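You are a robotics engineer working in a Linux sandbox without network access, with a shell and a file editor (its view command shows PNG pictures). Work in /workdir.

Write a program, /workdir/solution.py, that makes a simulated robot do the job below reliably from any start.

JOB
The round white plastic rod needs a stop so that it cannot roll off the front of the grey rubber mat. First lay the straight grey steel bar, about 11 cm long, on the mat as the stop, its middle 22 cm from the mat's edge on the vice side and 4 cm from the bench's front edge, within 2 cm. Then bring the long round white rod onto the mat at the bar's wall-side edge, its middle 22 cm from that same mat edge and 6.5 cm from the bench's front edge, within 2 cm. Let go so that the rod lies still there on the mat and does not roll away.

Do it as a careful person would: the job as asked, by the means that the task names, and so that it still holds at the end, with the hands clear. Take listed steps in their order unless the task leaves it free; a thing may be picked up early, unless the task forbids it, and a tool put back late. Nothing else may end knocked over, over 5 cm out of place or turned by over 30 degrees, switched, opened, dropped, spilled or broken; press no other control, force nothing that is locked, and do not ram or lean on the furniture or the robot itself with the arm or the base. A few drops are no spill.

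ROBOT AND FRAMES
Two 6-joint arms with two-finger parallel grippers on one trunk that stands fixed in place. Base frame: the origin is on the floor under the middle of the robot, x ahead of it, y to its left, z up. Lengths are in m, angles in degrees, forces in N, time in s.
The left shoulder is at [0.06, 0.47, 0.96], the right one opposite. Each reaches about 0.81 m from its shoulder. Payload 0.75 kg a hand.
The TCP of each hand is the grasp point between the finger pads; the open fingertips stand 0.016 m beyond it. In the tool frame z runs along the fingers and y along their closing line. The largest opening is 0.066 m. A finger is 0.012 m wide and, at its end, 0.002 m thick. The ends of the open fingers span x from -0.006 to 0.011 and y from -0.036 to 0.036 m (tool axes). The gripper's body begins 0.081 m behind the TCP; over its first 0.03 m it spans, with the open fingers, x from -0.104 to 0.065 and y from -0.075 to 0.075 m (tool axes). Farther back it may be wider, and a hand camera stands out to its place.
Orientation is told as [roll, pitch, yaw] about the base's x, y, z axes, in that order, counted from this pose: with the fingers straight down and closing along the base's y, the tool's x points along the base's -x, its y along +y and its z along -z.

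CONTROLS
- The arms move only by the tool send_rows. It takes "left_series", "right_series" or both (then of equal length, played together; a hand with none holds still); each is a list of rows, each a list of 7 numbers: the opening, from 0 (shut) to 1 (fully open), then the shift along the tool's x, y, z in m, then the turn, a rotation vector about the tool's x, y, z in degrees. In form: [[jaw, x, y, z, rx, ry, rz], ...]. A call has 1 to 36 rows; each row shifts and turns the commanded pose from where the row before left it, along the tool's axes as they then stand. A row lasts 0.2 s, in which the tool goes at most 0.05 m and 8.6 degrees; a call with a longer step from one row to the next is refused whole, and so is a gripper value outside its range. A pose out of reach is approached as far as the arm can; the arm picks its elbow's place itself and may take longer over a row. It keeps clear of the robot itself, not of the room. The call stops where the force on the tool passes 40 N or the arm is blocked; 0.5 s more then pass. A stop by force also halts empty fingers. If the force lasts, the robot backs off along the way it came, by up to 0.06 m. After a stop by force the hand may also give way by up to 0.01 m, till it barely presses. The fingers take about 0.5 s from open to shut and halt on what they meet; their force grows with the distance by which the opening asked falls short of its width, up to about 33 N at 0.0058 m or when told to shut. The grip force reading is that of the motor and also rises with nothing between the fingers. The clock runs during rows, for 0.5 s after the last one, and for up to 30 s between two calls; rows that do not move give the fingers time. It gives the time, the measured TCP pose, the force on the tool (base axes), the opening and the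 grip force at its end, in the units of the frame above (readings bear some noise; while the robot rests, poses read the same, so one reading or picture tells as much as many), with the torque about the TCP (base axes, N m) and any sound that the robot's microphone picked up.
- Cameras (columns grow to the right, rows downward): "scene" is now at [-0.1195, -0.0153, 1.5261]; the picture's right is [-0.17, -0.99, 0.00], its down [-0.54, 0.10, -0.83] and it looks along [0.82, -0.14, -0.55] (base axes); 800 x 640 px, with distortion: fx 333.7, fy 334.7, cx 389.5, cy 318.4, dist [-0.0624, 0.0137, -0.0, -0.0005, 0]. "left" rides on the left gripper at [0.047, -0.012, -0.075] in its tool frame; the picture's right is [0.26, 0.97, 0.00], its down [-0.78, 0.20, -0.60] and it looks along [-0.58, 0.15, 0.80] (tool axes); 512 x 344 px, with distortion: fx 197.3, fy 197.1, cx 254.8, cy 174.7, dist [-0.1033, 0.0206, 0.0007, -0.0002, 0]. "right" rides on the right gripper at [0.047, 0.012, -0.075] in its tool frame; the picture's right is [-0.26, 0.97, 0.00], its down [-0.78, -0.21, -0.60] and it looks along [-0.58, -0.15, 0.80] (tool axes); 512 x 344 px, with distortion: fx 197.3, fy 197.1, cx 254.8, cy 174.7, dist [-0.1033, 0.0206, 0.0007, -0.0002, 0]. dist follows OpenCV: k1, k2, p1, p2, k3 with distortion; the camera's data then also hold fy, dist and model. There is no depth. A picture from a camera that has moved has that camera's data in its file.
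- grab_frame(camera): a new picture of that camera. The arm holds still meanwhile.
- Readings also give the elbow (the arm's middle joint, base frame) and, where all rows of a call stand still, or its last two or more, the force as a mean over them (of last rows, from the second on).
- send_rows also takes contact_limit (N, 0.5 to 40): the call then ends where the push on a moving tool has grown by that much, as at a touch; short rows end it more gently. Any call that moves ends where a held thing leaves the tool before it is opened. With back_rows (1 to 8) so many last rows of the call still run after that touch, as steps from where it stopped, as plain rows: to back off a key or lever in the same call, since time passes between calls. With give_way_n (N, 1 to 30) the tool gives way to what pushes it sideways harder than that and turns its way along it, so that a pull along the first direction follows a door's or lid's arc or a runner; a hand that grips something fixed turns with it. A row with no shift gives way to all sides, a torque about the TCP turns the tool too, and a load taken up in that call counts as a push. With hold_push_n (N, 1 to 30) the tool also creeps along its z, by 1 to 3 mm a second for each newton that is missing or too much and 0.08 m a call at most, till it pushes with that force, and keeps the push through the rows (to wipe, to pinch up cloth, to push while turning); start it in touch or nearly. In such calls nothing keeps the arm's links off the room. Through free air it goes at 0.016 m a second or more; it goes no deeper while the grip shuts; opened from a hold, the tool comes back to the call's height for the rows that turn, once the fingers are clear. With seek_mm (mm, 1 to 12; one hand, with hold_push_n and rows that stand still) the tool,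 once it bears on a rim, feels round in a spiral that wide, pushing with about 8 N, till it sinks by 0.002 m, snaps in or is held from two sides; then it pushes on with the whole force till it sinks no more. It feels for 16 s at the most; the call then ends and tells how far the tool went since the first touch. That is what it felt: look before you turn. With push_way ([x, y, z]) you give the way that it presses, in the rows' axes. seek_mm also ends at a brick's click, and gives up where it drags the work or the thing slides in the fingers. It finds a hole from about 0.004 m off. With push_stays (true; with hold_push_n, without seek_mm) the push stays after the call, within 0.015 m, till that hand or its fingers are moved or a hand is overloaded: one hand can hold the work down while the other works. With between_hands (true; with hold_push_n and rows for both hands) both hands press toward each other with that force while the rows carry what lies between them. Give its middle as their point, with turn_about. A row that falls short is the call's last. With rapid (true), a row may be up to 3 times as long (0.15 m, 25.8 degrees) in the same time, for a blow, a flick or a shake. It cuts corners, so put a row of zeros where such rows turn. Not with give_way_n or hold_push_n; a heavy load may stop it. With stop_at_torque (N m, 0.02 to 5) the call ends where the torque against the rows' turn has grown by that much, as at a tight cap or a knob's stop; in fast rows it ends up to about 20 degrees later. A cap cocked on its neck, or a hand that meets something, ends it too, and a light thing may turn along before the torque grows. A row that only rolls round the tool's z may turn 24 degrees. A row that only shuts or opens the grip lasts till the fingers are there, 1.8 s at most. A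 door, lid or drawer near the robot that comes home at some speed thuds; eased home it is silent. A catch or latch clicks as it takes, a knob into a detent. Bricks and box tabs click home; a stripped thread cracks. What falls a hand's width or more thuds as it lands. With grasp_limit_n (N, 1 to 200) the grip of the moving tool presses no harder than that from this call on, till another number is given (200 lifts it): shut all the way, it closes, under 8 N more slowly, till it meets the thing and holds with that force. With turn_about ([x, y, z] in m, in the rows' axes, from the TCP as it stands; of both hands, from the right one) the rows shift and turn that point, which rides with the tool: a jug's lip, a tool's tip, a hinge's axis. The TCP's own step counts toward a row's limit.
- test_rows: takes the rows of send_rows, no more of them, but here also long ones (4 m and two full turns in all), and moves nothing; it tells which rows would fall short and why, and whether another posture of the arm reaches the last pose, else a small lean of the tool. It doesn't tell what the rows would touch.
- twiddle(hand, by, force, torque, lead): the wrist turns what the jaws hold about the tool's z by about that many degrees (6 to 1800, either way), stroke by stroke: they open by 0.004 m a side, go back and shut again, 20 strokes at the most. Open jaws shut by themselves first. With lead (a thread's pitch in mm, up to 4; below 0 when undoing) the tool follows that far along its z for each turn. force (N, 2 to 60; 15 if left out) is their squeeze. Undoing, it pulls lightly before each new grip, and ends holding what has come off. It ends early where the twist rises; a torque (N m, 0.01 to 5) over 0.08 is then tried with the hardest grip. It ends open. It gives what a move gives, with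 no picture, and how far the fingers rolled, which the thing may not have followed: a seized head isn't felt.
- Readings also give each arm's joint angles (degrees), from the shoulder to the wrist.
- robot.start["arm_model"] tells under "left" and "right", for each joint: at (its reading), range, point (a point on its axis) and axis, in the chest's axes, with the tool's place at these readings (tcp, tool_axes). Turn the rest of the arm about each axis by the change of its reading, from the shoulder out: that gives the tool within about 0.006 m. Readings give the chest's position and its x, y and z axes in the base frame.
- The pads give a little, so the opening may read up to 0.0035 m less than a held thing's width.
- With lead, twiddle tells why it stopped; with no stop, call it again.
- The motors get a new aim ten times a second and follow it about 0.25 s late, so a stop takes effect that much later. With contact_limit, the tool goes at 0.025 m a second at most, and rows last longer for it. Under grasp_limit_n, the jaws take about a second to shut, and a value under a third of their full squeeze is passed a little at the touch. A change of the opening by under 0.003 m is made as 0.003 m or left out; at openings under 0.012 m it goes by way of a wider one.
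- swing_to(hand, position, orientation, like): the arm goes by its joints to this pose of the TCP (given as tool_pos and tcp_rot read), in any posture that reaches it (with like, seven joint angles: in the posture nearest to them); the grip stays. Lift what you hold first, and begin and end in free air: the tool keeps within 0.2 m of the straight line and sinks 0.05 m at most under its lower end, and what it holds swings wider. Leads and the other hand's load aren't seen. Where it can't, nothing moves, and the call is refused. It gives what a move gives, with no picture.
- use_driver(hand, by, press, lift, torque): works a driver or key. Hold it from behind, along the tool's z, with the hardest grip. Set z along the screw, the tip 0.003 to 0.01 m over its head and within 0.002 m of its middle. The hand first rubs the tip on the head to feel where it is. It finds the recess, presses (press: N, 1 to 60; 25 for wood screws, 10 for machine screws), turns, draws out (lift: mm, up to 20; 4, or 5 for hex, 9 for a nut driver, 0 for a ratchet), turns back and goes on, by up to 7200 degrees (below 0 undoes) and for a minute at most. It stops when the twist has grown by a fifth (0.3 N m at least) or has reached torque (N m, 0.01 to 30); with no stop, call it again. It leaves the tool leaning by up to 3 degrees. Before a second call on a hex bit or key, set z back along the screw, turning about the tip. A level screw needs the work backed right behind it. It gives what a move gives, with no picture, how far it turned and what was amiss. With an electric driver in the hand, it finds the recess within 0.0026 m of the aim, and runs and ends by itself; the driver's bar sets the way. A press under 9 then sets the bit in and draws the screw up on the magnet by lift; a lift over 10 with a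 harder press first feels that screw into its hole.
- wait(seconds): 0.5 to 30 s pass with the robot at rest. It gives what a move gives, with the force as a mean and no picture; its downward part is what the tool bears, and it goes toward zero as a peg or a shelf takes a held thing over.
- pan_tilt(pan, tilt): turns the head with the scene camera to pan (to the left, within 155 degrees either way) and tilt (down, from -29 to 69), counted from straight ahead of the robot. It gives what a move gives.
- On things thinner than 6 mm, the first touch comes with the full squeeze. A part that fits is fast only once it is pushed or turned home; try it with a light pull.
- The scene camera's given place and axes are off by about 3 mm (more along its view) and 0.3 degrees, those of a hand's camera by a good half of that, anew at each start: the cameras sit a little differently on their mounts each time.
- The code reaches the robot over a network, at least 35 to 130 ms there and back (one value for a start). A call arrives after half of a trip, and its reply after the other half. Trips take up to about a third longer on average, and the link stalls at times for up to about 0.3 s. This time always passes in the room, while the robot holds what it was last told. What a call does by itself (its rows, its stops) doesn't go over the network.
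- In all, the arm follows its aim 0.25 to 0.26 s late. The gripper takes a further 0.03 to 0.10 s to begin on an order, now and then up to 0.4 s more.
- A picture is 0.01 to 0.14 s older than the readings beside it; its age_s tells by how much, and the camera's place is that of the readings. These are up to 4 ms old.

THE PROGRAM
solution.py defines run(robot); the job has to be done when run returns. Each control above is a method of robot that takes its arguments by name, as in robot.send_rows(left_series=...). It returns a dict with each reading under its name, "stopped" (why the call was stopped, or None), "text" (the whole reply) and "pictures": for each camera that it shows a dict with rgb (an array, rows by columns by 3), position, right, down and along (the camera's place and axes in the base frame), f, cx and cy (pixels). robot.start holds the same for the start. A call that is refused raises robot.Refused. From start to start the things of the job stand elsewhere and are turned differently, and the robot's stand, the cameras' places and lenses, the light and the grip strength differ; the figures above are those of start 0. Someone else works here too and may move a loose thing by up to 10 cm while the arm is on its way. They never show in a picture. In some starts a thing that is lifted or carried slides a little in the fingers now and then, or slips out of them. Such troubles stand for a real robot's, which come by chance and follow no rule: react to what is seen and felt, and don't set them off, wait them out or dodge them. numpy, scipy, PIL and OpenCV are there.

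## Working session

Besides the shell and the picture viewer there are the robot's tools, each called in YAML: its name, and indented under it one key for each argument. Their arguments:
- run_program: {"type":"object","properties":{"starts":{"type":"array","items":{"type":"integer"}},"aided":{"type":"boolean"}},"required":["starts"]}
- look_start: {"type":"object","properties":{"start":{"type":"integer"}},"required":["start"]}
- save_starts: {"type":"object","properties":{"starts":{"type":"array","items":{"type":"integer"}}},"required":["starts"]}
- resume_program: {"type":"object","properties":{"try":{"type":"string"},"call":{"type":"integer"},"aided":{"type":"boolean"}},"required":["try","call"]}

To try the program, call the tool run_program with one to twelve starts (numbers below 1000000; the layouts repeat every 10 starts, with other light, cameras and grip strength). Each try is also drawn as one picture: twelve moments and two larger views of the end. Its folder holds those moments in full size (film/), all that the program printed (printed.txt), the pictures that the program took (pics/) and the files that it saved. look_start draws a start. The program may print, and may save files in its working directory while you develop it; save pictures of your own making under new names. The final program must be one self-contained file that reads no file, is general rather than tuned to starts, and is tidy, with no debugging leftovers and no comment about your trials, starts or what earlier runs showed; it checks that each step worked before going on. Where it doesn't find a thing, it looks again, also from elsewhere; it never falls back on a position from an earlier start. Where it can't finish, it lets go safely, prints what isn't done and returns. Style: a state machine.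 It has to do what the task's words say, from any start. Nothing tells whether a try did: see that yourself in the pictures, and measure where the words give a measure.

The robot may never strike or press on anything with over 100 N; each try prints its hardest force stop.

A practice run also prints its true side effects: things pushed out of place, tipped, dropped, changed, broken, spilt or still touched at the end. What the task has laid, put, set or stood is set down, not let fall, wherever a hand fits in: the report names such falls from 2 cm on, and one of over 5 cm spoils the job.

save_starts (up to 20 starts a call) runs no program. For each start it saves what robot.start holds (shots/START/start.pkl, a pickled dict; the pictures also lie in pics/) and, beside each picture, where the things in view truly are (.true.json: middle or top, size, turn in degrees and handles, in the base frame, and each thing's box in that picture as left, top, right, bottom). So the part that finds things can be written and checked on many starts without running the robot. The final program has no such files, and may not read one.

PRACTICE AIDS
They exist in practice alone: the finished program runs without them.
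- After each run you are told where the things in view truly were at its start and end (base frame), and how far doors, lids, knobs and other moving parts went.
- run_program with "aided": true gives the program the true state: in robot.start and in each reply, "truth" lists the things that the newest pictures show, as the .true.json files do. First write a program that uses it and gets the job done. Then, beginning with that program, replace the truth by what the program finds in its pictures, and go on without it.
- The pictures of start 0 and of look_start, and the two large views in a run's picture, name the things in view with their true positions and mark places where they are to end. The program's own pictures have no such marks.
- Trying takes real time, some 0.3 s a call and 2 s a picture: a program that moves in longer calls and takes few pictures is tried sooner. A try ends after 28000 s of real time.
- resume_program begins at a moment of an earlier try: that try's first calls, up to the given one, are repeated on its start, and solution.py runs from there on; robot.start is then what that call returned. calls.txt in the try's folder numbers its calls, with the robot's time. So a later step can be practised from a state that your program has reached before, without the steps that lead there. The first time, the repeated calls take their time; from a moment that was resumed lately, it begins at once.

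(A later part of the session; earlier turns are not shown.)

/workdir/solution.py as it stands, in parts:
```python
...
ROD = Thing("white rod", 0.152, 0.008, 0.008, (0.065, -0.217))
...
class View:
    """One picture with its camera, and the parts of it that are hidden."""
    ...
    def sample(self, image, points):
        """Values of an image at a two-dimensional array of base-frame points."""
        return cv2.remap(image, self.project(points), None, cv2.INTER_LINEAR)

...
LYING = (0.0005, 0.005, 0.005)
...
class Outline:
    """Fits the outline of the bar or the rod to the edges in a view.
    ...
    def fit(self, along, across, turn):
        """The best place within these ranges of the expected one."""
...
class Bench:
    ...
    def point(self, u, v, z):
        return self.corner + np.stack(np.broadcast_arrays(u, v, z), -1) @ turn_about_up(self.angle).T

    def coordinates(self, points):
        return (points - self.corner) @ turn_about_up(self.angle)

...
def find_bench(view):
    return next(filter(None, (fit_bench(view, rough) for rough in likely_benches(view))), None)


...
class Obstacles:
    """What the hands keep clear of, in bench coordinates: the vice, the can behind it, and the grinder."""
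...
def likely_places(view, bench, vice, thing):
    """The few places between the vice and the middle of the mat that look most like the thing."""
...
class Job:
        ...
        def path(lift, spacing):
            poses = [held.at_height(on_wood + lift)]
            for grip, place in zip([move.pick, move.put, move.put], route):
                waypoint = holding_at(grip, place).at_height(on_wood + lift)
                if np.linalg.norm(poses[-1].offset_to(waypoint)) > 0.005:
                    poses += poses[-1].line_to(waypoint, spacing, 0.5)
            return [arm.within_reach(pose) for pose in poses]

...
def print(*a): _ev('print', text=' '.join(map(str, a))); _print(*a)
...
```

```bash
cd /workdir && cat src/d_arm.py src/e_plan.py
```

```text
# ---------------------------------------------------------------- the arms

SIGN = {"left": 1, "right": -1}
FINGERS_DOWN = np.diag([-1.0, 1.0, -1.0])
WRIST_TO_TCP = 0.200
TRANSIT_Z = 1.110

# From shoulder to wrist. With the arm any straighter, its joints' friction reads as a force that stops it.
REACH = 0.578
REACH_WITH_BAR = 0.570


class Setback(Exception):
    """A step did not work as it should."""


@dataclass(frozen=True)
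class Pose:
    position: np.ndarray
    axes: np.ndarray

    @property
    def wrist(self):
        return self.position - WRIST_TO_TCP * self.axes[:, 2]

    def shifted(self, shift):
        return Pose(self.position + shift, self.axes)

    def at_height(self, z):
        return self.shifted(UP * (z - self.position[2]))

    def points(self, in_tool_axes):
        return self.position + in_tool_axes @ self.axes.T

    def offset_to(self, other):
        """Shift and rotation vector, in base axes."""
        return np.r_[other.position - self.position, cv2.Rodrigues(other.axes @ self.axes.T)[0].ravel()]

    def line_to(self, other, shift, turn):
        """Evenly spaced poses up to the other one, no farther apart than this shift and turn."""
        offset = self.offset_to(other)
        count = int(max(np.linalg.norm(offset[:3]) / shift, np.linalg.norm(offset[3:]) / turn)) + 1
        return [Pose(self.position + offset[:3] * share, cv2.Rodrigues(offset[3:] * share)[0] @ self.axes)
                for share in np.arange(1, count + 1) / count]


class Rig:
    """The robot and its newest readings."""

    def __init__(self, robot):
        self.robot, self.reading = robot, robot.start

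    def do(self, control, **arguments):
        try:
            self.reading = getattr(self.robot, control)(**arguments)
        except self.robot.Refused as refusal:
            raise Setback(f"{control} was refused: {refusal}") from None

    def view(self, camera):
        return View(self.robot.grab_frame(camera=camera)["pictures"][camera])


class Arm:
    """Moves one hand to within about two millimetres in spite of its soft, sticky joints.

    A joint starts to move only once its command leads it by some lag, which depends on the way it is to go.
    Every move adds that lag to the command, and corrects its estimate from where the joints came to rest.
    """
    # The lag of each joint: from friction alone, and for each metre of lever from friction, own weight and the bar.
    SLACK = np.radians([0.13, 0.30, 0.28, 0.10, 0.16, 0.13])
    DRAG = np.radians([0.0, 1.6, 0.0, 0.0, 0.0, 0.0])
    SAG = np.radians([0.0, 2.65, 1.5, 0.0, 0.0, 0.0])
    BAR_SAG = np.radians([0.0, 1.35, 0.7, 0.0, 0.9, 0.0])
    # A joint is left where it is over a smaller error than this.
    STILL = np.radians([0.05, 0.06, 0.08, 0.15, 0.12, 0.15])
    TURN_BACK = np.radians([0.08, 0.15, 0.18, 0.25, 0.25, 0.25])

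    def __init__(self, rig, side):
        self.rig, self.side = rig, side
        start = rig.reading
        model = start["arm_model"][side]
        chest = Pose(np.array(start["chest position"]), np.array(start["chest axes"]).T)
        self.real_joints = np.linalg.norm(model["axis"], axis=1) > 0.5
        self.model_angles = np.radians(model["at"])[self.real_joints]
        self.pivots = chest.points(np.array(model["point"])[self.real_joints])
        hinges = np.array(model["axis"])[self.real_joints] @ chest.axes.T
        self.hinges = hinges / np.linalg.norm(hinges, axis=1, keepdims=True)
        self.model_tool = Pose(chest.points(np.array(model["tcp"])),
                               Rotation.from_matrix(chest.axes @ np.array(model["tool_axes"]).T).as_matrix())
        self.shoulder = self.pivots[1]
        self.aim = self.pose
        self.jaw = 1.0
        self.parked = False
        self.way = np.zeros(6)
        self.learned = np.zeros((2, 6))

    def read(self, name):
        return self.rig.reading[f"{self.side}_{name}"]

    @property
    def pose(self):
        turn = Rotation.from_euler("xyz", self.read("tcp_rot"), degrees=True).as_matrix()
        return Pose(np.array(self.read("tool_pos"), float), turn @ FINGERS_DOWN)

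    @property
    def opening(self):
        return self.read("grip_width")

    def forward(self, angles):
        """The tool's pose at these joint angles, and its Jacobian."""
        turn, shift, pivots, hinges = np.eye(3), np.zeros(3), [], []
        for hinge, pivot, angle in zip(self.hinges, self.pivots, angles - self.model_angles):
            pivots.append(turn @ pivot + shift)
            hinges.append(turn @ hinge)
            joint = cv2.Rodrigues(hinge * angle)[0]
            turn, shift = turn @ joint, shift + turn @ (pivot - joint @ pivot)
        pose = Pose(turn @ self.model_tool.position + shift, turn @ self.model_tool.axes)
        return pose, np.hstack([np.cross(hinges, pose.position - np.array(pivots)), hinges]).T

    def angles_for(self, pose, near=None):
        angles = np.radians(self.read("joint angles"))[self.real_joints] if near is None else near
        for _ in range(40):
            reached, jacobian = self.forward(angles)
            error = reached.offset_to(pose)
            if np.abs(error).max() < 1e-5:
                break
            step = np.linalg.solve(jacobian.T @ jacobian + 1e-6 * np.eye(6), jacobian.T @ error)
            angles = angles + step * min(1, 0.2 / np.abs(step).max())
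        return angles

    def lag(self, angles, way):
        """How far each command has to lead its joint, if that is to go this way (1, -1, or between to rest)."""
        lever = self.forward(angles)[1][2]
        sag = lever * (self.SAG + self.BAR_SAG * self.holds(BAR))
        learned = self.learned[0] * (1 + way) / 2 + self.learned[1] * (1 - way) / 2
        return sag + way * (self.SLACK + self.DRAG * np.abs(lever)) + learned

    def within_reach(self, pose, spare=0.0):
        """The pose, drawn level toward the shoulder as far as needed."""
        reach = (REACH_WITH_BAR if self.holds(BAR) else REACH) - spare
        arm = pose.wrist - self.shoulder
        excess = 1 - np.sqrt(reach ** 2 - arm[2] ** 2) / np.linalg.norm(arm[:2])
        return pose.shifted(-max(excess, 0) * arm * [1, 1, 0])

    def send(self, aims):
        rows = []
        for aim in aims:
            for step in self.aim.line_to(aim, 0.048, np.radians(8.3)):
                shift, turn = self.aim.offset_to(step).reshape(2, 3) @ self.aim.axes
                rows.append([self.jaw, *shift.tolist(), *np.degrees(turn).tolist()])
                self.aim = step
        for first in range(0, len(rows), 36):
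            self.rig.do("send_rows", **{f"{self.side}_series": rows[first:first + 36]})
            if self.rig.reading["stopped"]:
                self.aim = self.pose
                raise Setback(f"the {self.side} arm was stopped: {self.rig.reading['stopped']}")

    def move(self, goal, pace=0.025, free=True):
        """Go straight to the goal, by pace metres a row. Only a move through free air teaches the lags."""
        angles = self.angles_for(self.pose)
        lag = self.angles_for(self.aim) - angles
        turn_back = self.TURN_BACK if free else 3 * self.TURN_BACK
        moved, aims = np.zeros(6, bool), []
        for pose in self.pose.line_to(self.within_reach(goal), pace, np.radians(5)):
            target = self.angles_for(pose, angles)
            way = np.sign(target - angles)
            moving = np.abs(target - angles) > np.where(way == self.way, self.STILL, turn_back)
            moved |= moving
            self.way = np.where(moving, way, self.way)
            lag = np.where(moving, self.lag(target, way), lag)
            if not aims:
                aims.append(self.forward(angles + lag)[0])
            angles = np.where(moving, target, angles)
            aims.append(self.forward(angles + lag)[0])
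        self.send(aims + aims[-1:])
        if free:
            surprise = np.clip(angles - self.angles_for(self.pose), -0.012, 0.012) * moved
            self.learned += 0.4 * surprise * [self.way > 0, self.way < 0]

    def settle(self, goal, tolerance, pace=0.012):
        """Move, then correct until the hand is within the tolerance or will get no nearer."""
        goal = self.within_reach(goal)
        for _ in range(4):
            self.move(goal, pace)
            error = np.linalg.norm(self.pose.offset_to(goal) * [1, 1, 0.4, 0.06, 0.06, 0.06])
            if error < tolerance:
                return
        if error > tolerance + 0.007:
            raise Setback(f"the {self.side} hand does not get to its place")

    def lower_to_touch(self, lowest):
        """Step straight down toward this pose until the hand sinks no more, then take the push off it."""
        step = 0.003
        self.way = np.sign(self.angles_for(self.pose.shifted(-step * UP)) - self.angles_for(self.pose))
        for z in np.arange(self.pose.position[2] - step, lowest.position[2], -step):
            before = self.pose.position[2]
            self.move(lowest.at_height(z), free=False)
            short, sunk = self.pose.position[2] - z, before - self.pose.position[2]
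            if short > 0.0065 or (short > 0.004 and sunk < 0.001):
                angles = self.angles_for(self.pose)
                self.send([self.forward(angles + self.lag(angles, 0.3 * self.way))[0]] * 2)
                return
        raise Setback("the hand found nothing to rest on")

    def touch_down(self, pose):
        """Come down on a pose whose true height may differ from its reading by a good centimetre."""
        self.settle(pose.shifted(0.018 * UP), 0.002)
        self.lower_to_touch(pose.shifted(-0.025 * UP))

    def rise(self, height):
        self.move(self.pose.shifted(height * UP), pace=0.007)

    def set_opening(self, opening):
        self.jaw = float(np.clip(opening / FULL_OPENING, 0, 1))
        self.send([self.aim] * 2)

    def ease_opening(self, opening):
        """Change the opening slowly, so that what a finger pushes gains no speed."""
        count = int(abs(opening - self.jaw * FULL_OPENING) / 0.0032) or 1
        jaws = np.linspace(self.jaw, opening / FULL_OPENING, count + 1)[1:].tolist()
        self.rig.do("send_rows", **{f"{self.side}_series": [[jaw] + [0.0] * 6 for jaw in jaws]})
        self.jaw = jaws[-1]

    def park(self):
        """Rise and go out of the head camera's way. The last swing makes the command known exactly."""
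        if self.parked:
            return
        if self.pose.position[2] < TRANSIT_Z - 0.02:
            self.move(self.within_reach(self.pose.at_height(TRANSIT_Z), 0.015))
        yaw = -90.0 * SIGN[self.side]
        park = Pose(self.shoulder + (0.22, 0.0, 0.18), turn_about_up(np.radians(yaw)) @ FINGERS_DOWN)
        self.jaw = 1.0
        self.move(park, pace=0.04)
        self.rig.do("swing_to", hand=self.side, position=park.position.tolist(), orientation=[0.0, 0.0, yaw])
        self.aim = self.pose if self.rig.reading["stopped"] else park
        self.way = np.zeros(6)
        self.parked = True

    def holds(self, thing):
        return self.jaw == 0 and -0.0045 < self.opening - thing.width < 0.4 * thing.height

    def held_corners(self, thing, lean):
        """A box around wherever along its length a held thing may be."""
        half = np.array([0.8 * thing.length, thing.width / 2, thing.height / 2 + 0.002])
        level = Rotation.from_euler("Y", lean).apply(box_corners(-half, half))
        return self.pose.points(level + (0, 0, TIP - thing.height / 2))

    def view(self, camera=None):
        """A picture, by default of the hand's own camera, with the fingers hidden."""
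        view = self.rig.view(camera or self.side)
        for part in finger_parts(FINGER_WEDGE, self.opening) + finger_parts(FINGER_ROOT, self.opening):
            view.hide(self.pose.points(part), 1 if camera else 4)
        return view


def finger_parts(part, opening):
    """This part of both fingers, in tool axes."""
    return [(part + (0, opening / 2, 0)) * (1, side, 1) for side in (1, -1)]


# ---------------------------------------------------------------- planning

# The u at which things are carried past the bar's place.
LANE = 0.079


@dataclass(frozen=True)
class Grip:
    """How a hand holds a thing: leaning and off its middle toward the arm's own side, and tilted across it."""
    side: str
    lean: float
    offset: float
    tilt: float

    def facing(self, place):
        """The same place, with its axis pointing to the arm's own side."""
        own = SIGN[self.side] * np.pi / 2
        return replace(place, angle=own + line_turn(place.angle - own))

    def pose(self, thing, place):
        """The fingers around the thing, with their tips on the surface that it lies on."""
        axes = (turn_about_up(place.angle + np.pi) @ FINGERS_DOWN
                @ Rotation.from_euler("XY", [self.tilt, -self.lean]).as_matrix())
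        below = thing.height / 2 - 0.006 * abs(np.sin(self.lean)) - thing.width / 2 * abs(np.sin(self.tilt))
        tips = place.middle + (self.offset - below * np.tan(self.lean)) * place.axis - below * UP
        return Pose(tips - TIP * axes[:, 2], axes)

    @property
    def is_steep(self):
        return abs(self.tilt) > np.radians(12)

    def can_lift(self, thing):
        """A steep grip, or one at the heavy bar's end, is only good for drawing the thing along the bench."""
        return not self.is_steep and (thing is ROD or self.offset == 0)


@dataclass(frozen=True)
class Station:
    """A place with, for each arm and each hold, the easiest grip there, its strain and whether it can lift."""
    place: Place
    grips: tuple
    strains: np.ndarray
    lifts: np.ndarray


@dataclass(frozen=True)
class Move:
    """One carry by one arm."""
    cost: float
    pick: Grip
    put: Grip
    source: Place
    target: Place


class Planner:
    """Chooses the arm and its grip, and places to grip anew or change hands where one grip cannot do it all."""
    EACH_MOVE = 5.0
    FINGER_ROOM = 0.005
    LEANS = np.radians(np.r_[-20:12:4, 12:41:2])
    TILTS = np.radians([0, -3, 3, -6, 6, -10, 10, -14, 14, -18, 18, -22, 22, -26, 26])

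    def __init__(self, obstacles, arms, thing, places):
        self.obstacles, self.bench, self.arms, self.thing = obstacles, obstacles.bench, arms, thing
        self.neighbour = places[other_than(thing)]
        self.reach, offsets = (REACH, (0.0, 0.02, 0.04)) if thing is ROD else (REACH_WITH_BAR, (0.0, 0.035))
        self.holds = list(product(SIGN, self.LEANS, offsets))
        wrist = box_corners((-0.035, -0.035, -0.125), (0.035, 0.035, -0.230))
        fingers = finger_parts(FINGER_WEDGE, thing.width + 2 * self.FINGER_ROOM)
        parts = [between_corners(part, 5) for part in fingers]
        parts += [between_corners(part, 2) for part in (HAND_BODY, HAND_CAMERA, HAND_BRACKET, wrist)]
        self.hand = np.unique(np.vstack(parts).round(4), axis=0)

    def gap(self, place):
        """The free space between the thing, lying here, and the other one."""
        if self.neighbour is None:
            return np.inf
        lines = [p.middle[:2] + np.linspace(-0.5, 0.5, 80)[:, None] * (t.length - t.width / 2) * p.axis[:2]
                 for t, p in ((self.thing, place), (other_than(self.thing), self.neighbour))]
        return np.linalg.norm(lines[0][:, None] - lines[1], axis=-1).min() - (BAR.width + ROD.width) / 2

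    def clearance(self, arm, pose):
        """The least distance of the hand and of the forearm's underside from the obstacles."""
        inward = (arm.shoulder - pose.wrist) * [1, 1, 0]
        to_elbow = inward / np.linalg.norm(inward) + 0.08 * UP
        forearm = pose.wrist - 0.025 * UP + np.linspace(0, 0.25, 12)[:, None] * to_elbow
        return self.obstacles.clearance(np.vstack([pose.points(self.hand), forearm]))

    def strain(self, grip, place, bound):
        """How awkward a grip is: far from upright, at the mat's edge, at the end of the reach or near an obstacle."""
        strain = (np.degrees(grip.lean) / 25) ** 4 + (grip.offset / 0.05) ** 2 + (np.degrees(grip.tilt) / 6) ** 2
        if strain >= bound:
            return np.inf
        arm, pose = self.arms[grip.side], grip.pose(self.thing, grip.facing(place))
        middle, tips = self.bench.coordinates(np.array([place.middle, pose.points(TIP * UP)]))[:, 1]
        spare = self.reach - np.linalg.norm(pose.wrist + 0.03 * UP - arm.shoulder)
        strain += 4 * (tips * np.sign(middle) < 0.015) + (max(0.02 - spare, 0) / 0.008) ** 2
        if strain >= bound or not 0 < spare < 0.37:
            return np.inf
        clearance = self.clearance(arm, pose)
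        return strain + (max(0.02 - clearance, 0) / 0.006) ** 2 if clearance > -0.003 else np.inf

    def easiest(self, grips, place):
        """The least strain among these grips, and the grip that has it or None."""
        least, easiest = np.inf, None
        for grip in grips:
            strain = self.strain(grip, place, least)
            if strain < least:
                least, easiest = strain, grip
        return least, easiest

    def station(self, place, most_tilt):
        tilts = self.TILTS[np.abs(self.TILTS) <= np.radians(most_tilt)]
        strains, grips = zip(*(self.easiest([Grip(*hold, tilt) for tilt in tilts], place) for hold in self.holds))
        lifts = [grip is not None and grip.can_lift(self.thing) for grip in grips]
        return Station(place, grips, np.array(strains), np.array(lifts))

    def carry(self, start, end, may_draw=False):
        """The best carry by one arm. The thing stays level only if the hold is the same at both ends."""
        costs = self.EACH_MOVE + start.strains + end.strains + np.where(start.lifts, 0, 1 if may_draw else np.inf)
        best = np.argmin(costs)
        return Move(costs[best], start.grips[best], end.grips[best], start.place, end.place)

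    def first_move(self, source, goal):
        """The first carry of the easiest way from the source to the goal in up to three carries, or None."""
        start, stations = self.station(source, 26), [self.station(goal, 6)]
        if self.carry(start, stations[0]).cost > 2 * self.EACH_MOVE:
            stations += [self.station(place, 10) for place in self.midway_places(source)]
        costs = np.array([[self.carry(a, b).cost for b in stations] for a in stations])
        costs[0, 0] = 0
        to_go = np.min(costs + costs[:, 0], 1)
        moves = [self.carry(start, station, self.may_draw(source, station.place)) for station in stations]
        totals = to_go + [move.cost for move in moves]
        if not np.isfinite(totals.min()):
            return None
        best = moves[np.argmin(totals)]
        return replace(best, source=best.pick.facing(best.source), target=best.put.facing(best.target))

    def midway_places(self, source):
        """Places where the thing lies flat, wholly on the wood or mostly on the mat, with room for the fingers."""
        on_wood = self.thing.length / 2 + 0.012
        for u, v in product(0.034 + np.arange(6) * 0.012, np.r_[on_wood + 0.03, on_wood, -0.025 - np.arange(5) * 0.025]):
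            place = self.bench.place(self.thing, u, v)
            if np.linalg.norm(place.middle - source.middle) > 0.02 and self.gap(place) > 0.016:
                yield place

    def route(self, source, target):
        """The places that the carried thing passes: across into a free lane, along it, and on to the target."""
        (u, v, _), (to_u, to_v, _) = self.bench.coordinates(np.array([source.middle, target.middle]))
        if self.thing is BAR:
            lane = np.clip(u, to_u, max(to_u, LANE))
            stops = [(lane, v), (lane, max(to_v, min(v, -0.07))), (to_u, to_v)]
        else:
            stops = [(max(to_u, LANE), v), (max(to_u, LANE), to_v), (to_u, to_v)]
        return [replace(self.bench.place(self.thing, *stop), angle=target.angle) for stop in stops]

    def may_draw(self, source, target):
        """Whether the route goes neither up onto the mat nor across the other thing."""
        ends = [source] + self.route(source, target)
        passed = [replace(b, middle=middle) for a, b in zip(ends, ends[1:]) for middle in np.linspace(a.middle, b.middle, 6)]
        return target.middle[2] < source.middle[2] + 0.004 and all(self.gap(place) > 0.004 for place in passed)
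```

```bash
cd /workdir && cat src/f_job.py; cat dev/build.py; cat dev/harness.py
```

```text
# ---------------------------------------------------------------- the job

# Heights above the grasp.
SEARCH_LOOK = 0.130
FAR_LOOK = 0.090
NEAR_LOOK = 0.040
LIFT = 0.027
DRAW = 0.012

# From the bar's middle to the rod's: with a finger between them, the most that the open hand spans, and at the end.
ROD_LAID = 0.0295
ROD_SPANNED = 0.0355
ROD_SNUG = 0.0235


class State(Enum):
    STOW = auto()
    SURVEY = auto()
    SEARCH = auto()
    PLAN = auto()
    APPROACH = auto()
    GRASP = auto()
    CARRY = auto()
    LINE_UP = auto()
    SET_DOWN = auto()
    RELEASE = auto()
    SNUG = auto()
    WATCH = auto()
    RECOVER = auto()
    GIVE_UP = auto()
    DONE = auto()


class Job:
    """Each state is a method that returns the next state. A Setback leads to RECOVER and a fresh survey."""
    MOST_PLANS = 20
    MOST_SETBACKS = 12

    def __init__(self, robot):
        self.rig = Rig(robot)
        self.arms = {side: Arm(self.rig, side) for side in SIGN}
        self.head = np.array(robot.start["pictures"]["scene"]["position"])
        self.bench = self.obstacles = None
        self.places = {BAR: None, ROD: None}
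        self.rod_from_bar = None
        self.laid = {BAR: 0, ROD: 0}
        self.plans = self.setbacks = 0
        self.thing = self.planner = self.move = self.arm = self.grip = self.grasp_pose = self.put_pose = None
        self.trouble = ""

    def run(self):
        state = State.STOW
        while state is not State.DONE:
            try:
                state = getattr(self, state.name.lower())()
            except Setback as setback:
                self.setbacks += 1
                self.trouble = str(setback)
                print(f"{state.name}: {setback}")
                state = State.RECOVER if self.setbacks < self.MOST_SETBACKS else State.GIVE_UP

    # ---- looking

    def head_view(self, point, aside, lower):
        x, y, z = point - self.head
        self.rig.do("pan_tilt", pan=float(np.degrees(np.arctan2(y, x)) * 0.8 + aside),
                    tilt=float(np.clip(np.degrees(np.arctan2(-z, np.hypot(x, y))) + lower, 30, 66)))
        return self.rig.view("scene")

    @staticmethod
    def sight(view, thing, expected, along, across, turn):
        """Where a hand's camera sees a thing, in the terms of that arm's readings."""
        place = Outline(view, thing, expected, FROM_HAND).fit(along, across, turn)
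        if place.score < 0.3:
            raise Setback(f"the hand's camera does not find the {thing.name} where it was")
        return replace(place, middle=np.r_[place.middle[:2], expected.middle[2]])

    def sight_pair(self, bar, reach):
        """The bar near this place, and the way from its middle to the rod that was laid behind it."""
        view = self.arm.view()
        bar = self.sight(view, BAR, bar, 2 * reach, reach, 0.1)
        view.hide(bar.corners(BAR), 0)
        expected = Place(bar.middle + ROD_LAID * self.wallward(bar) + UP * (ROD.height - BAR.height) / 2, bar.angle)
        return bar, self.sight(view, ROD, expected, 0.02, 0.016, 0.14).middle - bar.middle

    def wallward(self, place):
        """The direction across a place that leads to the wall."""
        return place.across * np.sign(place.across @ heading(self.bench.angle))

    def goal(self, thing):
        return self.bench.place(thing, *thing.goal)

    def planner_for(self, thing):
        return Planner(self.obstacles, self.arms, thing, self.places)

    def is_placed(self, thing):
        """The bar counts against the bench, the rod against the bar. Repeated corrections widen the tolerance."""
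        place, bar = self.places[thing], self.places[BAR]
        if place is None or bar is None:
            return False
        leeway = 0.003 if self.laid[thing] > 1 else 0.0
        u, v = self.bench.coordinates(place.middle)[:2] - thing.goal
        if thing is BAR:
            askew, in_line = line_turn(place.angle - self.goal(BAR).angle), abs(u) < 0.008 + leeway
        else:
            behind = (place.middle - bar.middle) @ self.wallward(bar)
            askew, in_line = line_turn(place.angle - bar.angle), 0.012 < behind < ROD_SPANNED and u < 0.013 + leeway
        return in_line and abs(v) < 0.009 + leeway and abs(askew) < np.radians(8)

    @property
    def is_last_leg(self):
        return np.allclose(self.move.target.middle, self.goal(self.thing).middle)

    # ---- moving

    def reach_over(self, pose, height):
        """From above, to where the hand's camera has the whole of a thing in view."""
        self.arm.parked = False
        self.arm.move(self.arm.within_reach(pose.at_height(TRANSIT_Z), 0.015), pace=0.04)
        self.hover(pose, height)

    def hover(self, pose, height):
        lookout = pose.shifted(height * UP + 0.015 * pose.axes[:, 0] * [1, 1, 0])
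        self.arm.move(self.arm.within_reach(lookout, 0.005))

    def check_hold(self):
        if not self.arm.holds(self.thing):
            raise Setback(f"the {self.thing.name} is not in the fingers")

    def let_go(self):
        """Open a little and rise straight, so that no finger drags the thing or its neighbour."""
        self.arm.set_opening(self.arm.opening + (0.007 if self.thing is ROD else 0.012))
        self.arm.rise(0.035)

    def make_free(self):
        """Set down what is still held, and get the fingers clear."""
        arm = self.arm
        if arm is None or arm.parked:
            return
        if self.thing and arm.holds(self.thing):
            arm.lower_to_touch(arm.pose.at_height(BENCH_Z - 0.01))
            self.let_go()
        elif arm.pose.position[2] < MAT_Z + 0.06:
            arm.rise(0.03)

    def park_arms(self):
        for arm in self.arms.values():
            arm.park()

    def carrying_height(self, passed):
        """How far above its height on the wood the thing goes through these places."""
        planner, source = self.planner, self.move.source
        if not self.move.pick.can_lift(self.thing):
            return self.bench.surface(source.middle) - BENCH_Z + DRAW
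        if all(planner.gap(place) > 0.008 for place in passed):
            return LIFT
        return max(LIFT, planner.neighbour.middle[2] + other_than(self.thing).height / 2 - BENCH_Z + 0.015)

    # ---- the states

    def stow(self):
        self.park_arms()
        return State.SURVEY

    def survey(self):
        """With the head's camera, from up to three directions."""
        self.places = {BAR: None, ROD: None}
        for aside, lower in ((0, 0), (20, 8), (-20, -8)):
            if self.bench is None:
                self.bench = find_bench(self.head_view(np.array([0.4, 0.0, BENCH_Z]), 2 * aside, lower))
            if self.bench is None:
                continue
            view = self.head_view(self.bench.corner, aside, lower)
            bench = find_bench(view)
            if bench is None:
                continue
            self.bench, self.obstacles = bench, Obstacles(view, bench)
            bar = find_thing(view, bench, self.obstacles.vice, BAR) or self.places[BAR]
            rod = find_thing(view, bench, self.obstacles.vice, ROD, behind=bar) or self.places[ROD]
            if bar and rod is None and self.rod_from_bar is not None:
                rod = Place(bar.middle + self.rod_from_bar, bar.angle)
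            self.places = {BAR: bar, ROD: rod}
            if bar and rod:
                return State.PLAN
        if self.obstacles is None:
            raise Setback("the bench's front edge and the mat are not found")
        return State.SEARCH

    def search(self):
        """What the head's camera misses may lie behind something, so a hand's camera looks from above."""
        for thing in (BAR, ROD):
            beside = self.places[other_than(thing)]
            spots = [self.bench.place(thing, 0.08, v) for v in (0.12, 0.0, -0.12, -0.24)]
            if beside:
                spots.insert(0, self.bench.place(thing, *self.bench.coordinates(beside.middle)[:2]))
            for spot in spots:
                self.places[thing] = self.places[thing] or self.look_around(thing, spot)
        self.park_arms()
        return State.PLAN

    def look_around(self, thing, spot):
        grips = [Grip(side, lean, 0.0, 0.0) for side in SIGN for lean in Planner.LEANS]
        grip = self.planner_for(thing).easiest(grips, spot)[1]
        if grip is None:
            return None
        if self.arm is not self.arms[grip.side]:
            self.park_arms()
        self.arm, spot = self.arms[grip.side], grip.facing(spot)
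        self.reach_over(grip.pose(thing, spot), SEARCH_LOOK)
        view, error = self.arm.view(), np.zeros(3)
        other, beside = other_than(thing), self.places[other_than(thing)]
        if beside and np.linalg.norm(beside.middle - spot.middle) < 0.08:
            seen = self.sight(view, other, beside, 0.04, 0.025, 0.1)
            view.hide(seen.corners(other), 1)
            error = seen.middle - beside.middle
        found = Outline(view, thing, spot, FROM_HAND).fit(0.07, 0.09, 0.6)
        u, v, _ = self.bench.coordinates(found.middle - error)
        found = replace(self.bench.place(thing, u, v), angle=found.angle, score=found.score)
        return found if found.score > 0.6 and u > 0 and self.obstacles.clearance(found.middle[None]) > 0.003 else None

    def plan(self):
        thing = self.thing = next((thing for thing in (BAR, ROD) if not self.is_placed(thing)), None)
        if thing is None:
            print("Done: the bar lies on the mat as the stop, and the rod lies still at its wall side.")
            return State.DONE
        self.plans += 1
        if self.plans > self.MOST_PLANS or self.places[thing] is None:
            self.trouble = f"the {thing.name} is not found" if self.places[thing] is None else "too many attempts"
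            return State.GIVE_UP
        self.rod_from_bar = None
        self.planner = self.planner_for(thing)
        self.move = self.planner.first_move(self.places[thing], self.goal(thing))
        if self.move is None:
            raise Setback(f"no hand can safely take the {thing.name} where it lies")
        self.arm = self.arms[self.move.pick.side]
        return State.APPROACH

    def approach(self):
        """Look again and again on the way down, until the thing has kept its place between two near looks."""
        arm, thing, grip, source = self.arm, self.thing, self.move.pick, self.move.source
        self.reach_over(grip.pose(thing, source), FAR_LOOK)
        first = seen = self.sight(arm.view(), thing, source, 0.05, 0.03, 0.15)
        if np.linalg.norm(first.middle - source.middle) > 0.035:
            raise Setback(f"the {thing.name} is no longer where it was")
        finger = 0.010 if thing is ROD else 0.004
        room = min((self.planner.gap(source) - finger) / 2,
                   Planner.FINGER_ROOM + self.planner.clearance(arm, grip.pose(thing, source)))
        arm.set_opening(thing.width + 2 * np.clip(room, 0.0035, 0.008))
        for look in range(5):
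            arm.settle(grip.pose(thing, seen).shifted(NEAR_LOOK * UP), 0.003)
            before, seen = seen, self.sight(arm.view(), thing, seen, 0.03, 0.012, 0.08)
            along, across = (seen.middle - first.middle) @ np.array([seen.axis, seen.across]).T
            if abs(across) > 0.012 or (thing is BAR and abs(along) > 0.02):
                raise Setback(f"the {thing.name} is no longer where it was")
            if thing is ROD:  # Its ends are out of view from this near.
                seen = replace(seen, middle=seen.middle - along * seen.axis)
            if look and abs((seen.middle - before.middle) @ seen.across) < 0.002:
                self.grasp_pose = grip.pose(thing, seen)
                return State.GRASP
        raise Setback(f"the {thing.name} does not lie still")

    def grasp(self):
        """In a steep grip one finger rests on the bench first. The other gets lower once they are nearly shut."""
        self.arm.touch_down(self.grasp_pose)
        if self.move.pick.is_steep:
            self.arm.set_opening(np.hypot(self.thing.width, self.thing.height) + 0.002)
            self.arm.lower_to_touch(self.grasp_pose.shifted(-0.025 * UP))
        self.arm.set_opening(0.0)
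        self.check_hold()
        return State.CARRY

    def carry(self):
        """Low over the bench, so that a slip does no harm."""
        arm, thing, move = self.arm, self.thing, self.move
        held, planned, across = arm.pose, move.pick.pose(thing, move.source), move.source.across
        misreading = held.position - planned.position - across * ((held.position - self.grasp_pose.position) @ across)
        twist = turn_about_up(planned.offset_to(self.grasp_pose)[5])

        def holding_at(grip, place):
            pose = grip.pose(thing, place)
            return Pose(pose.position + misreading, twist @ pose.axes)

        def path(lift, spacing):
            poses = [held.at_height(on_wood + lift)]
            for grip, place in zip([move.pick, move.put, move.put], route):
                waypoint = holding_at(grip, place).at_height(on_wood + lift)
                if np.linalg.norm(poses[-1].offset_to(waypoint)) > 0.005:
                    poses += poses[-1].line_to(waypoint, spacing, 0.5)
            return [arm.within_reach(pose) for pose in poses]

        self.put_pose = holding_at(move.put, move.target)
        route = self.planner.route(move.source, move.target)[:2 if thing is ROD and self.is_last_leg else 3]
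        on_wood = max(held.position[2], planned.position[2]) - self.bench.surface(move.source.middle) + BENCH_Z
        passed = [replace(move.target, middle=move.source.middle + pose.position - held.position)
                  for pose in path(LIFT, 0.01)]
        lifted, *onward = path(self.carrying_height(passed), 0.07)
        arm.settle(lifted, 0.004)
        self.check_hold()
        for pose in onward:
            arm.move(pose, pace=0.012)
            self.check_hold()
        return State.LINE_UP

    def line_up(self):
        """The head's camera sets the held thing's place along the edge, the hand's camera the rod's beside the bar."""
        arm, thing, move = self.arm, self.thing, self.move
        still_to_go = self.put_pose.position - arm.pose.position
        expected = replace(move.target, middle=move.target.middle - still_to_go)
        seen = Outline(arm.view("scene"), thing, expected, HELD).fit(0.04, 0.015, 0.08)
        if seen.score > 0.35:
            self.put_pose = self.put_pose.shifted(expected.axis * ((expected.middle - seen.middle) @ expected.axis))
        if thing is BAR or not self.is_last_leg:
            return State.SET_DOWN

        misreading = self.put_pose.position - move.put.pose(ROD, move.target).position
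        bar = replace(move.put.facing(self.places[BAR]), middle=self.places[BAR].middle + misreading)
        abreast = -move.put.offset * move.target.axis
        if move.put.offset:
            arm.move(arm.pose.shifted(abreast), pace=0.012)
        for _ in range(2):
            view = arm.view()
            view.hide(arm.held_corners(ROD, move.put.lean), 3)
            bar = self.sight(view, BAR, bar, 0.012, 0.014, 0.1)
            back, rod = self.wallward(bar), move.target.middle + misreading
            rod = rod + back * (ROD_LAID - (rod - bar.middle) @ back)
            self.put_pose = move.put.pose(ROD, Place(rod, bar.angle))
            arm.settle(self.put_pose.shifted(0.020 * UP + abreast), 0.002)
            self.check_hold()
        return State.SET_DOWN

    def set_down(self):
        self.arm.touch_down(self.put_pose)
        self.check_hold()
        return State.RELEASE

    def release(self):
        self.let_go()
        self.laid[self.thing] += self.is_last_leg
        return State.SNUG if self.thing is ROD and self.is_last_leg else State.STOW

    def spanning(self, bar, centre):
        """The open hand over both things, its middle this far behind the bar's."""
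        return self.grip.pose(BAR, replace(bar, middle=bar.middle + centre * self.wallward(bar)))

    def snug(self):
        """A finger needed room between the two, so the open hand now spans both and eases the rod up to the bar."""
        arm, bar = self.arm, self.move.put.facing(self.places[BAR])
        rear_finger_lower = np.radians(-3) * (bar.across @ self.wallward(bar))
        grips = [Grip(arm.side, lean, 0.0, rear_finger_lower) for lean in Planner.LEANS]
        self.grip = self.planner_for(BAR).easiest(grips, bar)[1] or self.move.put
        arm.set_opening(FULL_OPENING)
        self.hover(self.spanning(bar, 0.008), FAR_LOOK)
        bar, _ = self.sight_pair(bar, 0.02)
        for _ in range(3):
            arm.settle(self.spanning(bar, 0.008).shifted(NEAR_LOOK * UP), 0.003)
            bar, to_rod = self.sight_pair(bar, 0.01)
            behind = to_rod @ self.wallward(bar)
            if not ROD_SNUG + 0.003 < behind < ROD_SPANNED:
                break
            front, rear = -BAR.width / 2 - 0.001, ROD_SNUG + ROD.width / 2
            centre = max((front + rear) / 2, behind + ROD.width / 2 + 0.004 - FULL_OPENING / 2)
            arm.touch_down(self.spanning(bar, centre))
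            arm.ease_opening(2 * (centre - front))
            arm.set_opening(FULL_OPENING - 0.008)
            arm.rise(0.035)
            arm.set_opening(FULL_OPENING)
        self.hover(self.spanning(bar, 0.008), FAR_LOOK)
        return State.WATCH

    def watch(self):
        """The rod has to keep its place. The bar may hide it from the head's camera, so that place is kept in mind."""
        bar, before = self.sight_pair(self.grip.facing(self.places[BAR]), 0.02)
        self.rig.do("wait", seconds=2.0)
        bar, after = self.sight_pair(bar, 0.005)
        if abs((after - before) @ bar.across) > 0.001:
            raise Setback("the white rod is not at rest")
        self.rod_from_bar = after
        return State.STOW

    def recover(self):
        self.make_free()
        return State.STOW

    def give_up(self):
        try:
            self.make_free()
            self.park_arms()
        except Setback as setback:
            print(f"The hands could not be stowed: {setback}")
        undone = " and the ".join(thing.name for thing in (BAR, ROD) if not self.is_placed(thing))
        print(f"Not done: laying the {undone} ({self.trouble})." if undone else f"Not confirmed: {self.trouble}.")
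        return State.DONE


def run(robot):
    Job(robot).run()
import sys,glob
s=''.join(open(f).read() for f in sorted(glob.glob('/workdir/src/*.py')))
if 'final' not in sys.argv: s+=open('/workdir/dev/harness.py').read()
for x in sys.argv[1:]:
    if x.endswith('.py'): s+=open(x).read()
compile(s,'solution.py','exec'); open('/workdir/solution.py','w').write(s); print(len(s.splitlines()),'lines')


# ======== development harness (not in the final program)
import pickle as _pickle, traceback as _tb
_LOG = []
_EV = []
class _Spy:
    def __init__(s, robot):
        s._r = robot; s.start = robot.start if 'scene' in robot.start.get('pictures', {}) else dict(robot.start, pictures={'scene': {'position': [-.12, 0, 1.526]}}); s.Refused = robot.Refused; _LOG.append(('start', {}, robot.start))
    def __getattr__(s, n):
        def f(**k):
            o = getattr(s._r, n)(**k); _LOG.append((n, k, o)); return o
        return f
def _ev(kind, **k): _EV.append(dict(kind=kind, i=len(_LOG) - 1, **k))
def _pl(p): return None if p is None else (np.array(p.middle), float(p.angle), float(p.score))
_vinit = View.__init__
def _vi(s, picture): _vinit(s, picture); s.index = len(_LOG) - 1
View.__init__ = _vi
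_fit = Outline.fit
_frames = Outline.frames
def _fr(s, g): s.guess = g[0]; return _frames(s, g)
Outline.frames = _fr
def _f(s, *a, **k):
    p = _fit(s, *a, **k)
    _ev('fit', view=s.view.index, thing=s.thing.name, guess=s.guess, place=_pl(p), expected=_pl(s.expected),
        px=[s.view.project(np.linspace(e[0][0], e[1][0], 12)) for e in s.edges(s.guess[None])], clear=np.packbits(s.view.clear > 0))
    return p
Outline.fit = _f
_move = Arm.move
def _m(s, goal, *a, **k):
    q0 = s.angles_for(s.pose); l0 = s.angles_for(s.aim) - q0; p0 = s.pose.position
    try: _move(s, goal, *a, **k)
    finally:
        q1 = s.angles_for(s.pose); g = s.within_reach(goal)
        _ev('move', side=s.side, q0=q0, l0=l0, q1=q1, l1=s.angles_for(s.aim) - q1, qt=s.angles_for(g), p0=p0, p1=s.pose.position,
            err=g.offset_to(s.pose), J=s.forward(q1)[1], free=k.get('free', True), learned=s.learned.copy(), jaw=s.jaw, w=s.opening, F=s.read('contact_force'))
Arm.move = _m
def _wrap(name):
    fn = getattr(Job, name)
    def g(s):
        _ev('state', name=name)
        r = fn(s)
        if name == 'survey' and s.bench is not None:
            _ev('survey', corner=s.bench.corner, angle=s.bench.angle,  places={t.name: _pl(p) for t, p in s.places.items()})
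        if name == 'plan' and r is State.APPROACH:
            m = s.move; _ev('plan', text='%s %s off %.2f lean %.0f tilt %.0f %.0f to %s' % (s.thing.name, m.pick.side, m.pick.offset, *np.degrees([m.pick.lean, m.pick.tilt, m.put.tilt]), s.bench.coordinates(m.target.middle)[:2].round(3)))
        return r
    setattr(Job, name, g)
for _s in State:
    if _s is not State.DONE: _wrap(_s.name.lower())
_print = print
def print(*a): _ev('print', text=' '.join(map(str, a))); _print(*a)
def run(robot):
    try: Job(_Spy(robot)).run()
    finally:
        _pickle.dump(_LOG, open('log.pkl', 'wb')); _pickle.dump(_EV, open('ev.pkl', 'wb'))
```

```bash
cd /workdir && python dev/rep.py runs/013_start21 | head -40; ls dev; cat dev/rep.py | head -60
```

```text
13   survey [  2.1 -10.0] | bar [123.4  79.1] -90.0 s1.35 | rod None
16   fit bar 0.67 [ -6.4  -0.8   1.2  -1.7  -1.8  -0.1] at [126.3  62.6] -88.8 
16   fit rod 0.40 [ -9.3 -13.1   1.7  -1.3  -1.3   0.0] at [138.6  59.8] -88.3 
19   fit bar 0.62 [ -5.4   1.4   0.8  -2.1   0.0  -3.7] at [124.1  63.7] -89.2 
19   fit rod 0.67 [-19.4  57.6  -0.5  -0.7   0.3  -0.0] at [ 24.4  90.7] -90.4 
22   >> steel bar left off 0.00 lean 22 tilt -6 0 to [ 0.043 -0.217]
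25   fit bar 0.70 [ -2.4  -0.6   1.6  -1.2   0.0  -0.2] at [126.1  66.7] -88.4 
28   fit bar 0.68 [ -2.4   1.3  -0.0  -1.8   1.6   0.0] at [124.8  64.3] -88.4 
30   fit bar 0.67 [ -3.8  -0.3   0.3  -2.6  -0.1  -0.4] at [125.3  60.5] -88.2 
69   survey [  2.1 -10.0] | bar [ 45.3 -221.1] -89.1 s1.30 | rod None
72   fit bar 0.77 [ -7.0   9.0  -0.4  -2.7  -2.0  -0.1] at [ 38.5 -238.2] -89.4 
72   fit rod 0.41 [ 40.5 -89.3  -9.4  -2.6   2.1  -0.4] at [136.6 -190.5] -99.3 
75   fit rod 0.65 [-19.3  57.2   0.2  -0.6   0.8  -0.1] at [ 24.8  90.7] -89.7 
78   >> white rod left off 0.00 lean 0 tilt 0 0 to [ 0.065 -0.217]
81   fit rod 0.67 [  0.8   2.9   0.4  -1.0   0.7  -0.1] at [ 21.9  91.4] -89.3 
84   fit rod 0.68 [ -0.8   0.9   0.5  -3.2  -0.4   0.1] at [ 21.1  90.6] -88.8 
86   fit rod 0.68 [ -1.5   0.0  -0.1  -3.3  -0.5   0.0] at [ 21.1  90.0] -88.9 
106   fit bar 0.73 [  4.6   2.5  -0.6  -2.7   1.1   1.6] at [ 41.0 -231.7] -89.7 
108   fit bar 0.71 [ -3.3  -0.3   0.1  -1.7   1.4   0.0] at [ 41.3 -235.0] -89.6 
124   fit bar 0.66 [ -2.6   8.8  -0.4  -0.5   0.2  -0.1] at [ 38.6 -233.8] -89.4 
124   fit rod 0.82 [  0.9   0.0  -0.3   0.4   0.9   0.1] at [ 68.1 -232.6] -89.7 
126   fit bar 0.69 [ -1.4  -0.6   0.2  -3.3  -1.5  -0.1] at [ 39.2 -235.2] -89.2 
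126   fit rod 0.80 [  2.2  -0.2   0.2  -1.4   0.5   0.1] at [ 68.9 -232.6] -89.0 
141   fit bar 0.70 [ -0.3  -0.1  -0.1  -3.5  -1.0  -0.1] at [ 39.4 -235.4] -89.3 
141   fit rod 0.69 [  0.3   9.6   0.3  -4.5   1.0   0.0] at [ 59.3 -234.9] -89.0 
143   fit bar 0.71 [ -5.4   9.3  -0.3  -2.4  -1.8  -0.1] at [ 38.1 -236.6] -89.4 
143   fit rod 0.76 [  3.6  10.0   0.1  -0.2   1.3  -0.0] at [ 57.5 -232.8] -89.3 
145   fit bar 0.71 [  0.1  -0.2  -0.3  -2.3  -1.7  -0.5] at [ 38.4 -236.5] -89.7 
145   fit rod 0.76 [  3.7  10.1   0.3  -0.2   1.3  -0.1] at [ 57.7 -232.7] -89.4 
150   survey [  3.2  -8.0] | bar [ 44.4 -221.1] -89.8 s1.18 | rod [ 63.8 -217.3] -89.8 s0.00
150   >> Done: the bar lies on the mat as the stop, and the rod lies still at its wall side.
calls 151 time 224.9
base.py
build.py
ed.py
harness.py
kin.py
mont.py
rep.py
show.py
src_ctx2
src_ctx3
src_ctx4a
t_b.py
t_bench.py
t_col.py
t_cov.py
t_force.py
t_fric.py
t_hand.py
t_held.py
t_lag.py
t_look.py
t_map.py
t_mover.py
t_plan.py
t_q.py
t_rise.py
t_scene.py
t_stop.py
vis.py
"""rep.py RUN [m] : events of a run; m adds the moves; writes pics/m.png with the fits"""
import sys,pickle; sys.path.insert(0,'/workdir/dev')
import numpy as np, cv2
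from vis import things; from mont import mont; from kin import COR
np.set_printoptions(precision=1,suppress=True,linewidth=220,formatter={'float':lambda x:'%5.1f'%x})
f=sys.argv[1]; L=pickle.load(open(f+'/log.pkl','rb')); E=pickle.load(open(f+'/ev.pkl','rb')); cor=np.array(COR[int(f.split('start')[1])%10])
NM={'steel bar':'tarnished steel bar','white rod':'long white rod'}
def tr(i,n):
    if 'truth' not in L[i][2]: return ''
    t=things(L[i][2]).get(NM[n])
    return ' TRUE %s z%.1f %.1f'%((np.array(t['centre'][:2])-cor)*1e3,t['centre'][2]*1e3,t['yaw']) if t else ''
ims={}
for i,(n,k,o) in enumerate(L):
    if n=='grab_frame' and k['camera']!='scene': ims[i]=o['pictures'][k['camera']]['rgb'].copy()
for e in E:
    k=e['kind']; i=e['i']; lo=[int(a) for a in sys.argv[2:] if a.isdigit()]
    if lo and (i<lo[0] or len(lo)>1 and i>lo[1]): continue
    if k=='state': 
        if 'm' in sys.argv: print(i,e['name'].upper())
    elif k in('print','plan'): print(i,'  >>',e['text'])
    elif k=='survey': print(i,'  survey',(e['corner'][:2]-cor)*1e3,*['| %s %s'%(n[-3:],'None' if p is None else '%s %.1f s%.2f'%((p[0][:2]-e['corner'][:2])*1e3,(np.degrees(p[1]))%180-180,p[2]))+tr(i,n) for n,p in e['places'].items()])
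    elif k=='fit' and e['view'] in ims:
        p=e['place']; print(i,'  fit',e['thing'][-3:],'%.2f'%p[2],e['guess']*[1e3,1e3,57.3,1e3,57.3,57.3],'at',(p[0][:2]-cor)*1e3,'%.1f'%(np.degrees(p[1])%180-180),tr(e['view'],e['thing']))
        im=ims[e['view']]; c=np.unpackbits(e['clear'])[:im.shape[0]*im.shape[1]].reshape(im.shape[:2]); im[c==0,2]=110
        for uv in e['px']: cv2.polylines(im,[np.round(uv*16).astype(np.int32)],False,(255,0,0),1,cv2.LINE_AA,4)
    elif k=='move' and 'm' in sys.argv: print(i,'   ',e['side'][0],'free' if e['free'] else 'STEP',(e['p1']-[*cor,.88])*1e3,'err',e['err']*[1e3,1e3,1e3,57.3,57.3,57.3],'w%.1f'%(e['w']*1e3),'Fz',e['F'][2], 'q' in sys.argv and 'dq %s lag %s'%(np.degrees(e['q1']-e['q0']),np.degrees(e['l1'])*10) or '')
for i,im in ims.items(): cv2.putText(im,str(i),(5,335),0,1,(255,255,0),2)
lo=[int(a) for a in sys.argv[2:] if a.isdigit()]+[0]
ims=[im for i,im in ims.items() if i>=lo[0]][:15]
if ims: mont(ims,'/workdir/pics/m.png',5,.7)
print('calls',len(L),'time',[o['time'] for n,k,o in L if 'time' in o][-1])
```

```bash
cd /workdir && python dev/build.py final >/dev/null && cp solution.py dev/cur.py && python dev/build.py >/dev/null && cat > dev/t_21.py <<'E'
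import sys,pickle; sys.path.insert(0,'/workdir/dev')
import numpy as np, cv2
from cur import *
L=pickle.load(open('runs/013_start21/log.pkl','rb'))
ims=[]
for i,(n,k,o) in enumerate(L):
    if n=='grab_frame' and k['camera']=='scene' and i<70:
        v=View(o['pictures']['scene']); b=find_bench(v)
        if b is None: print(i,'no bench'); continue
        ob=Obstacles(v,b)
        print(i,b.corner,np.degrees(b.angle),ob.vice)
        for g in likely_places(v,b,ob.vice,ROD):
            p=Outline(v,ROD,g,LYING).fit(0.012,0.008,0.08)
            print('   ',b.coordinates(g.middle).round(3),np.degrees(g.angle).round(),round(float(g.score),2),round(p.score,2))
        us,vs=np.arange(0.30,-0.05,-0.001),np.arange(0.3,-0.3,-0.001)
        ims.append(v.sample(v.rgb,b.point(us[:,None],vs[None],0.884)))
cv2.imwrite('pics/a.png',np.vstack([np.hstack(ims[:2]),np.hstack(ims[-2:])])[...,::-1])
E
python dev/t_21.py
```

```text
7 [0.30191751 0.31       0.        ] -0.05966354044974209 0.22600000000000015
    [0.024 0.108 0.884] 90.0 0.98 0.57
    [ 0.221 -0.06   0.892] 70.0 0.72 0.35
    [0.002 0.061 0.884] 86.0 0.68 0.28
9 [0.303 0.312 0.   ] 2.5076049705727083e-09 0.22600000000000015
    [0.004 0.1   0.884] 90.0 0.96 0.24
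    [ 0.219 -0.082  0.892] 66.0 0.69 0.26
    [ 0.189 -0.142  0.892] 60.0 0.6 0.09
11 [0.30419976 0.3137434  0.        ] -0.028071378668821024 0.22600000000000015
    [0.004 0.102 0.884] 90.0 0.96 0.22
    [ 0.22  -0.085  0.892] 66.0 0.66 0.21
    [ 0.192 -0.139  0.892] 58.0 0.57 0.07
13 [0.30208259 0.31       0.        ] 0.057461215683690434 0.22600000000000015
    [0.004 0.1   0.884] 90.0 0.99 0.28
    [ 0.222 -0.064  0.892] 70.0 0.71 0.35
    [ 0.19  -0.133  0.892] 60.0 0.65 0.16
49 [0.3021079 0.31      0.       ] 0.06031126080000682 0.22600000000000015
    [0.022 0.112 0.884] 90.0 0.87 0.53
    [0.118 0.225 0.884] 176.0 0.55 -0.03
    [0.004 0.059 0.884] 88.0 0.53 0.31
65 [0.303 0.312 0.   ] 1.6192803219104208e-09 0.22600000000000015
    [0.004 0.102 0.884] 90.0 0.95 0.2
    [ 0.219 -0.082  0.892] 66.0 0.7 0.26
    [ 0.191 -0.138  0.892] 60.0 0.6 0.13
67 [0.30414591 0.31384682 0.        ] -0.04101457952712156 0.22600000000000015
    [0.004 0.1   0.884] 90.0 0.95 0.26
    [ 0.222 -0.083  0.892] 68.0 0.64 0.18
    [ 0.193 -0.137  0.892] 58.0 0.56 0.09
69 [0.30209479 0.31       0.        ] 0.04338716050387643 0.22600000000000015
    [0.004 0.1   0.884] 90.0 0.99 0.28
    [ 0.223 -0.058  0.892] 72.0 0.73 0.34
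    [ 0.188 -0.139  0.892] 60.0 0.62 0.12[ WARN:0@11.852] global loadsave.cpp:1063 imwrite_ Unsupported depth image for selected encoder is fallbacked to CV_8U.
```

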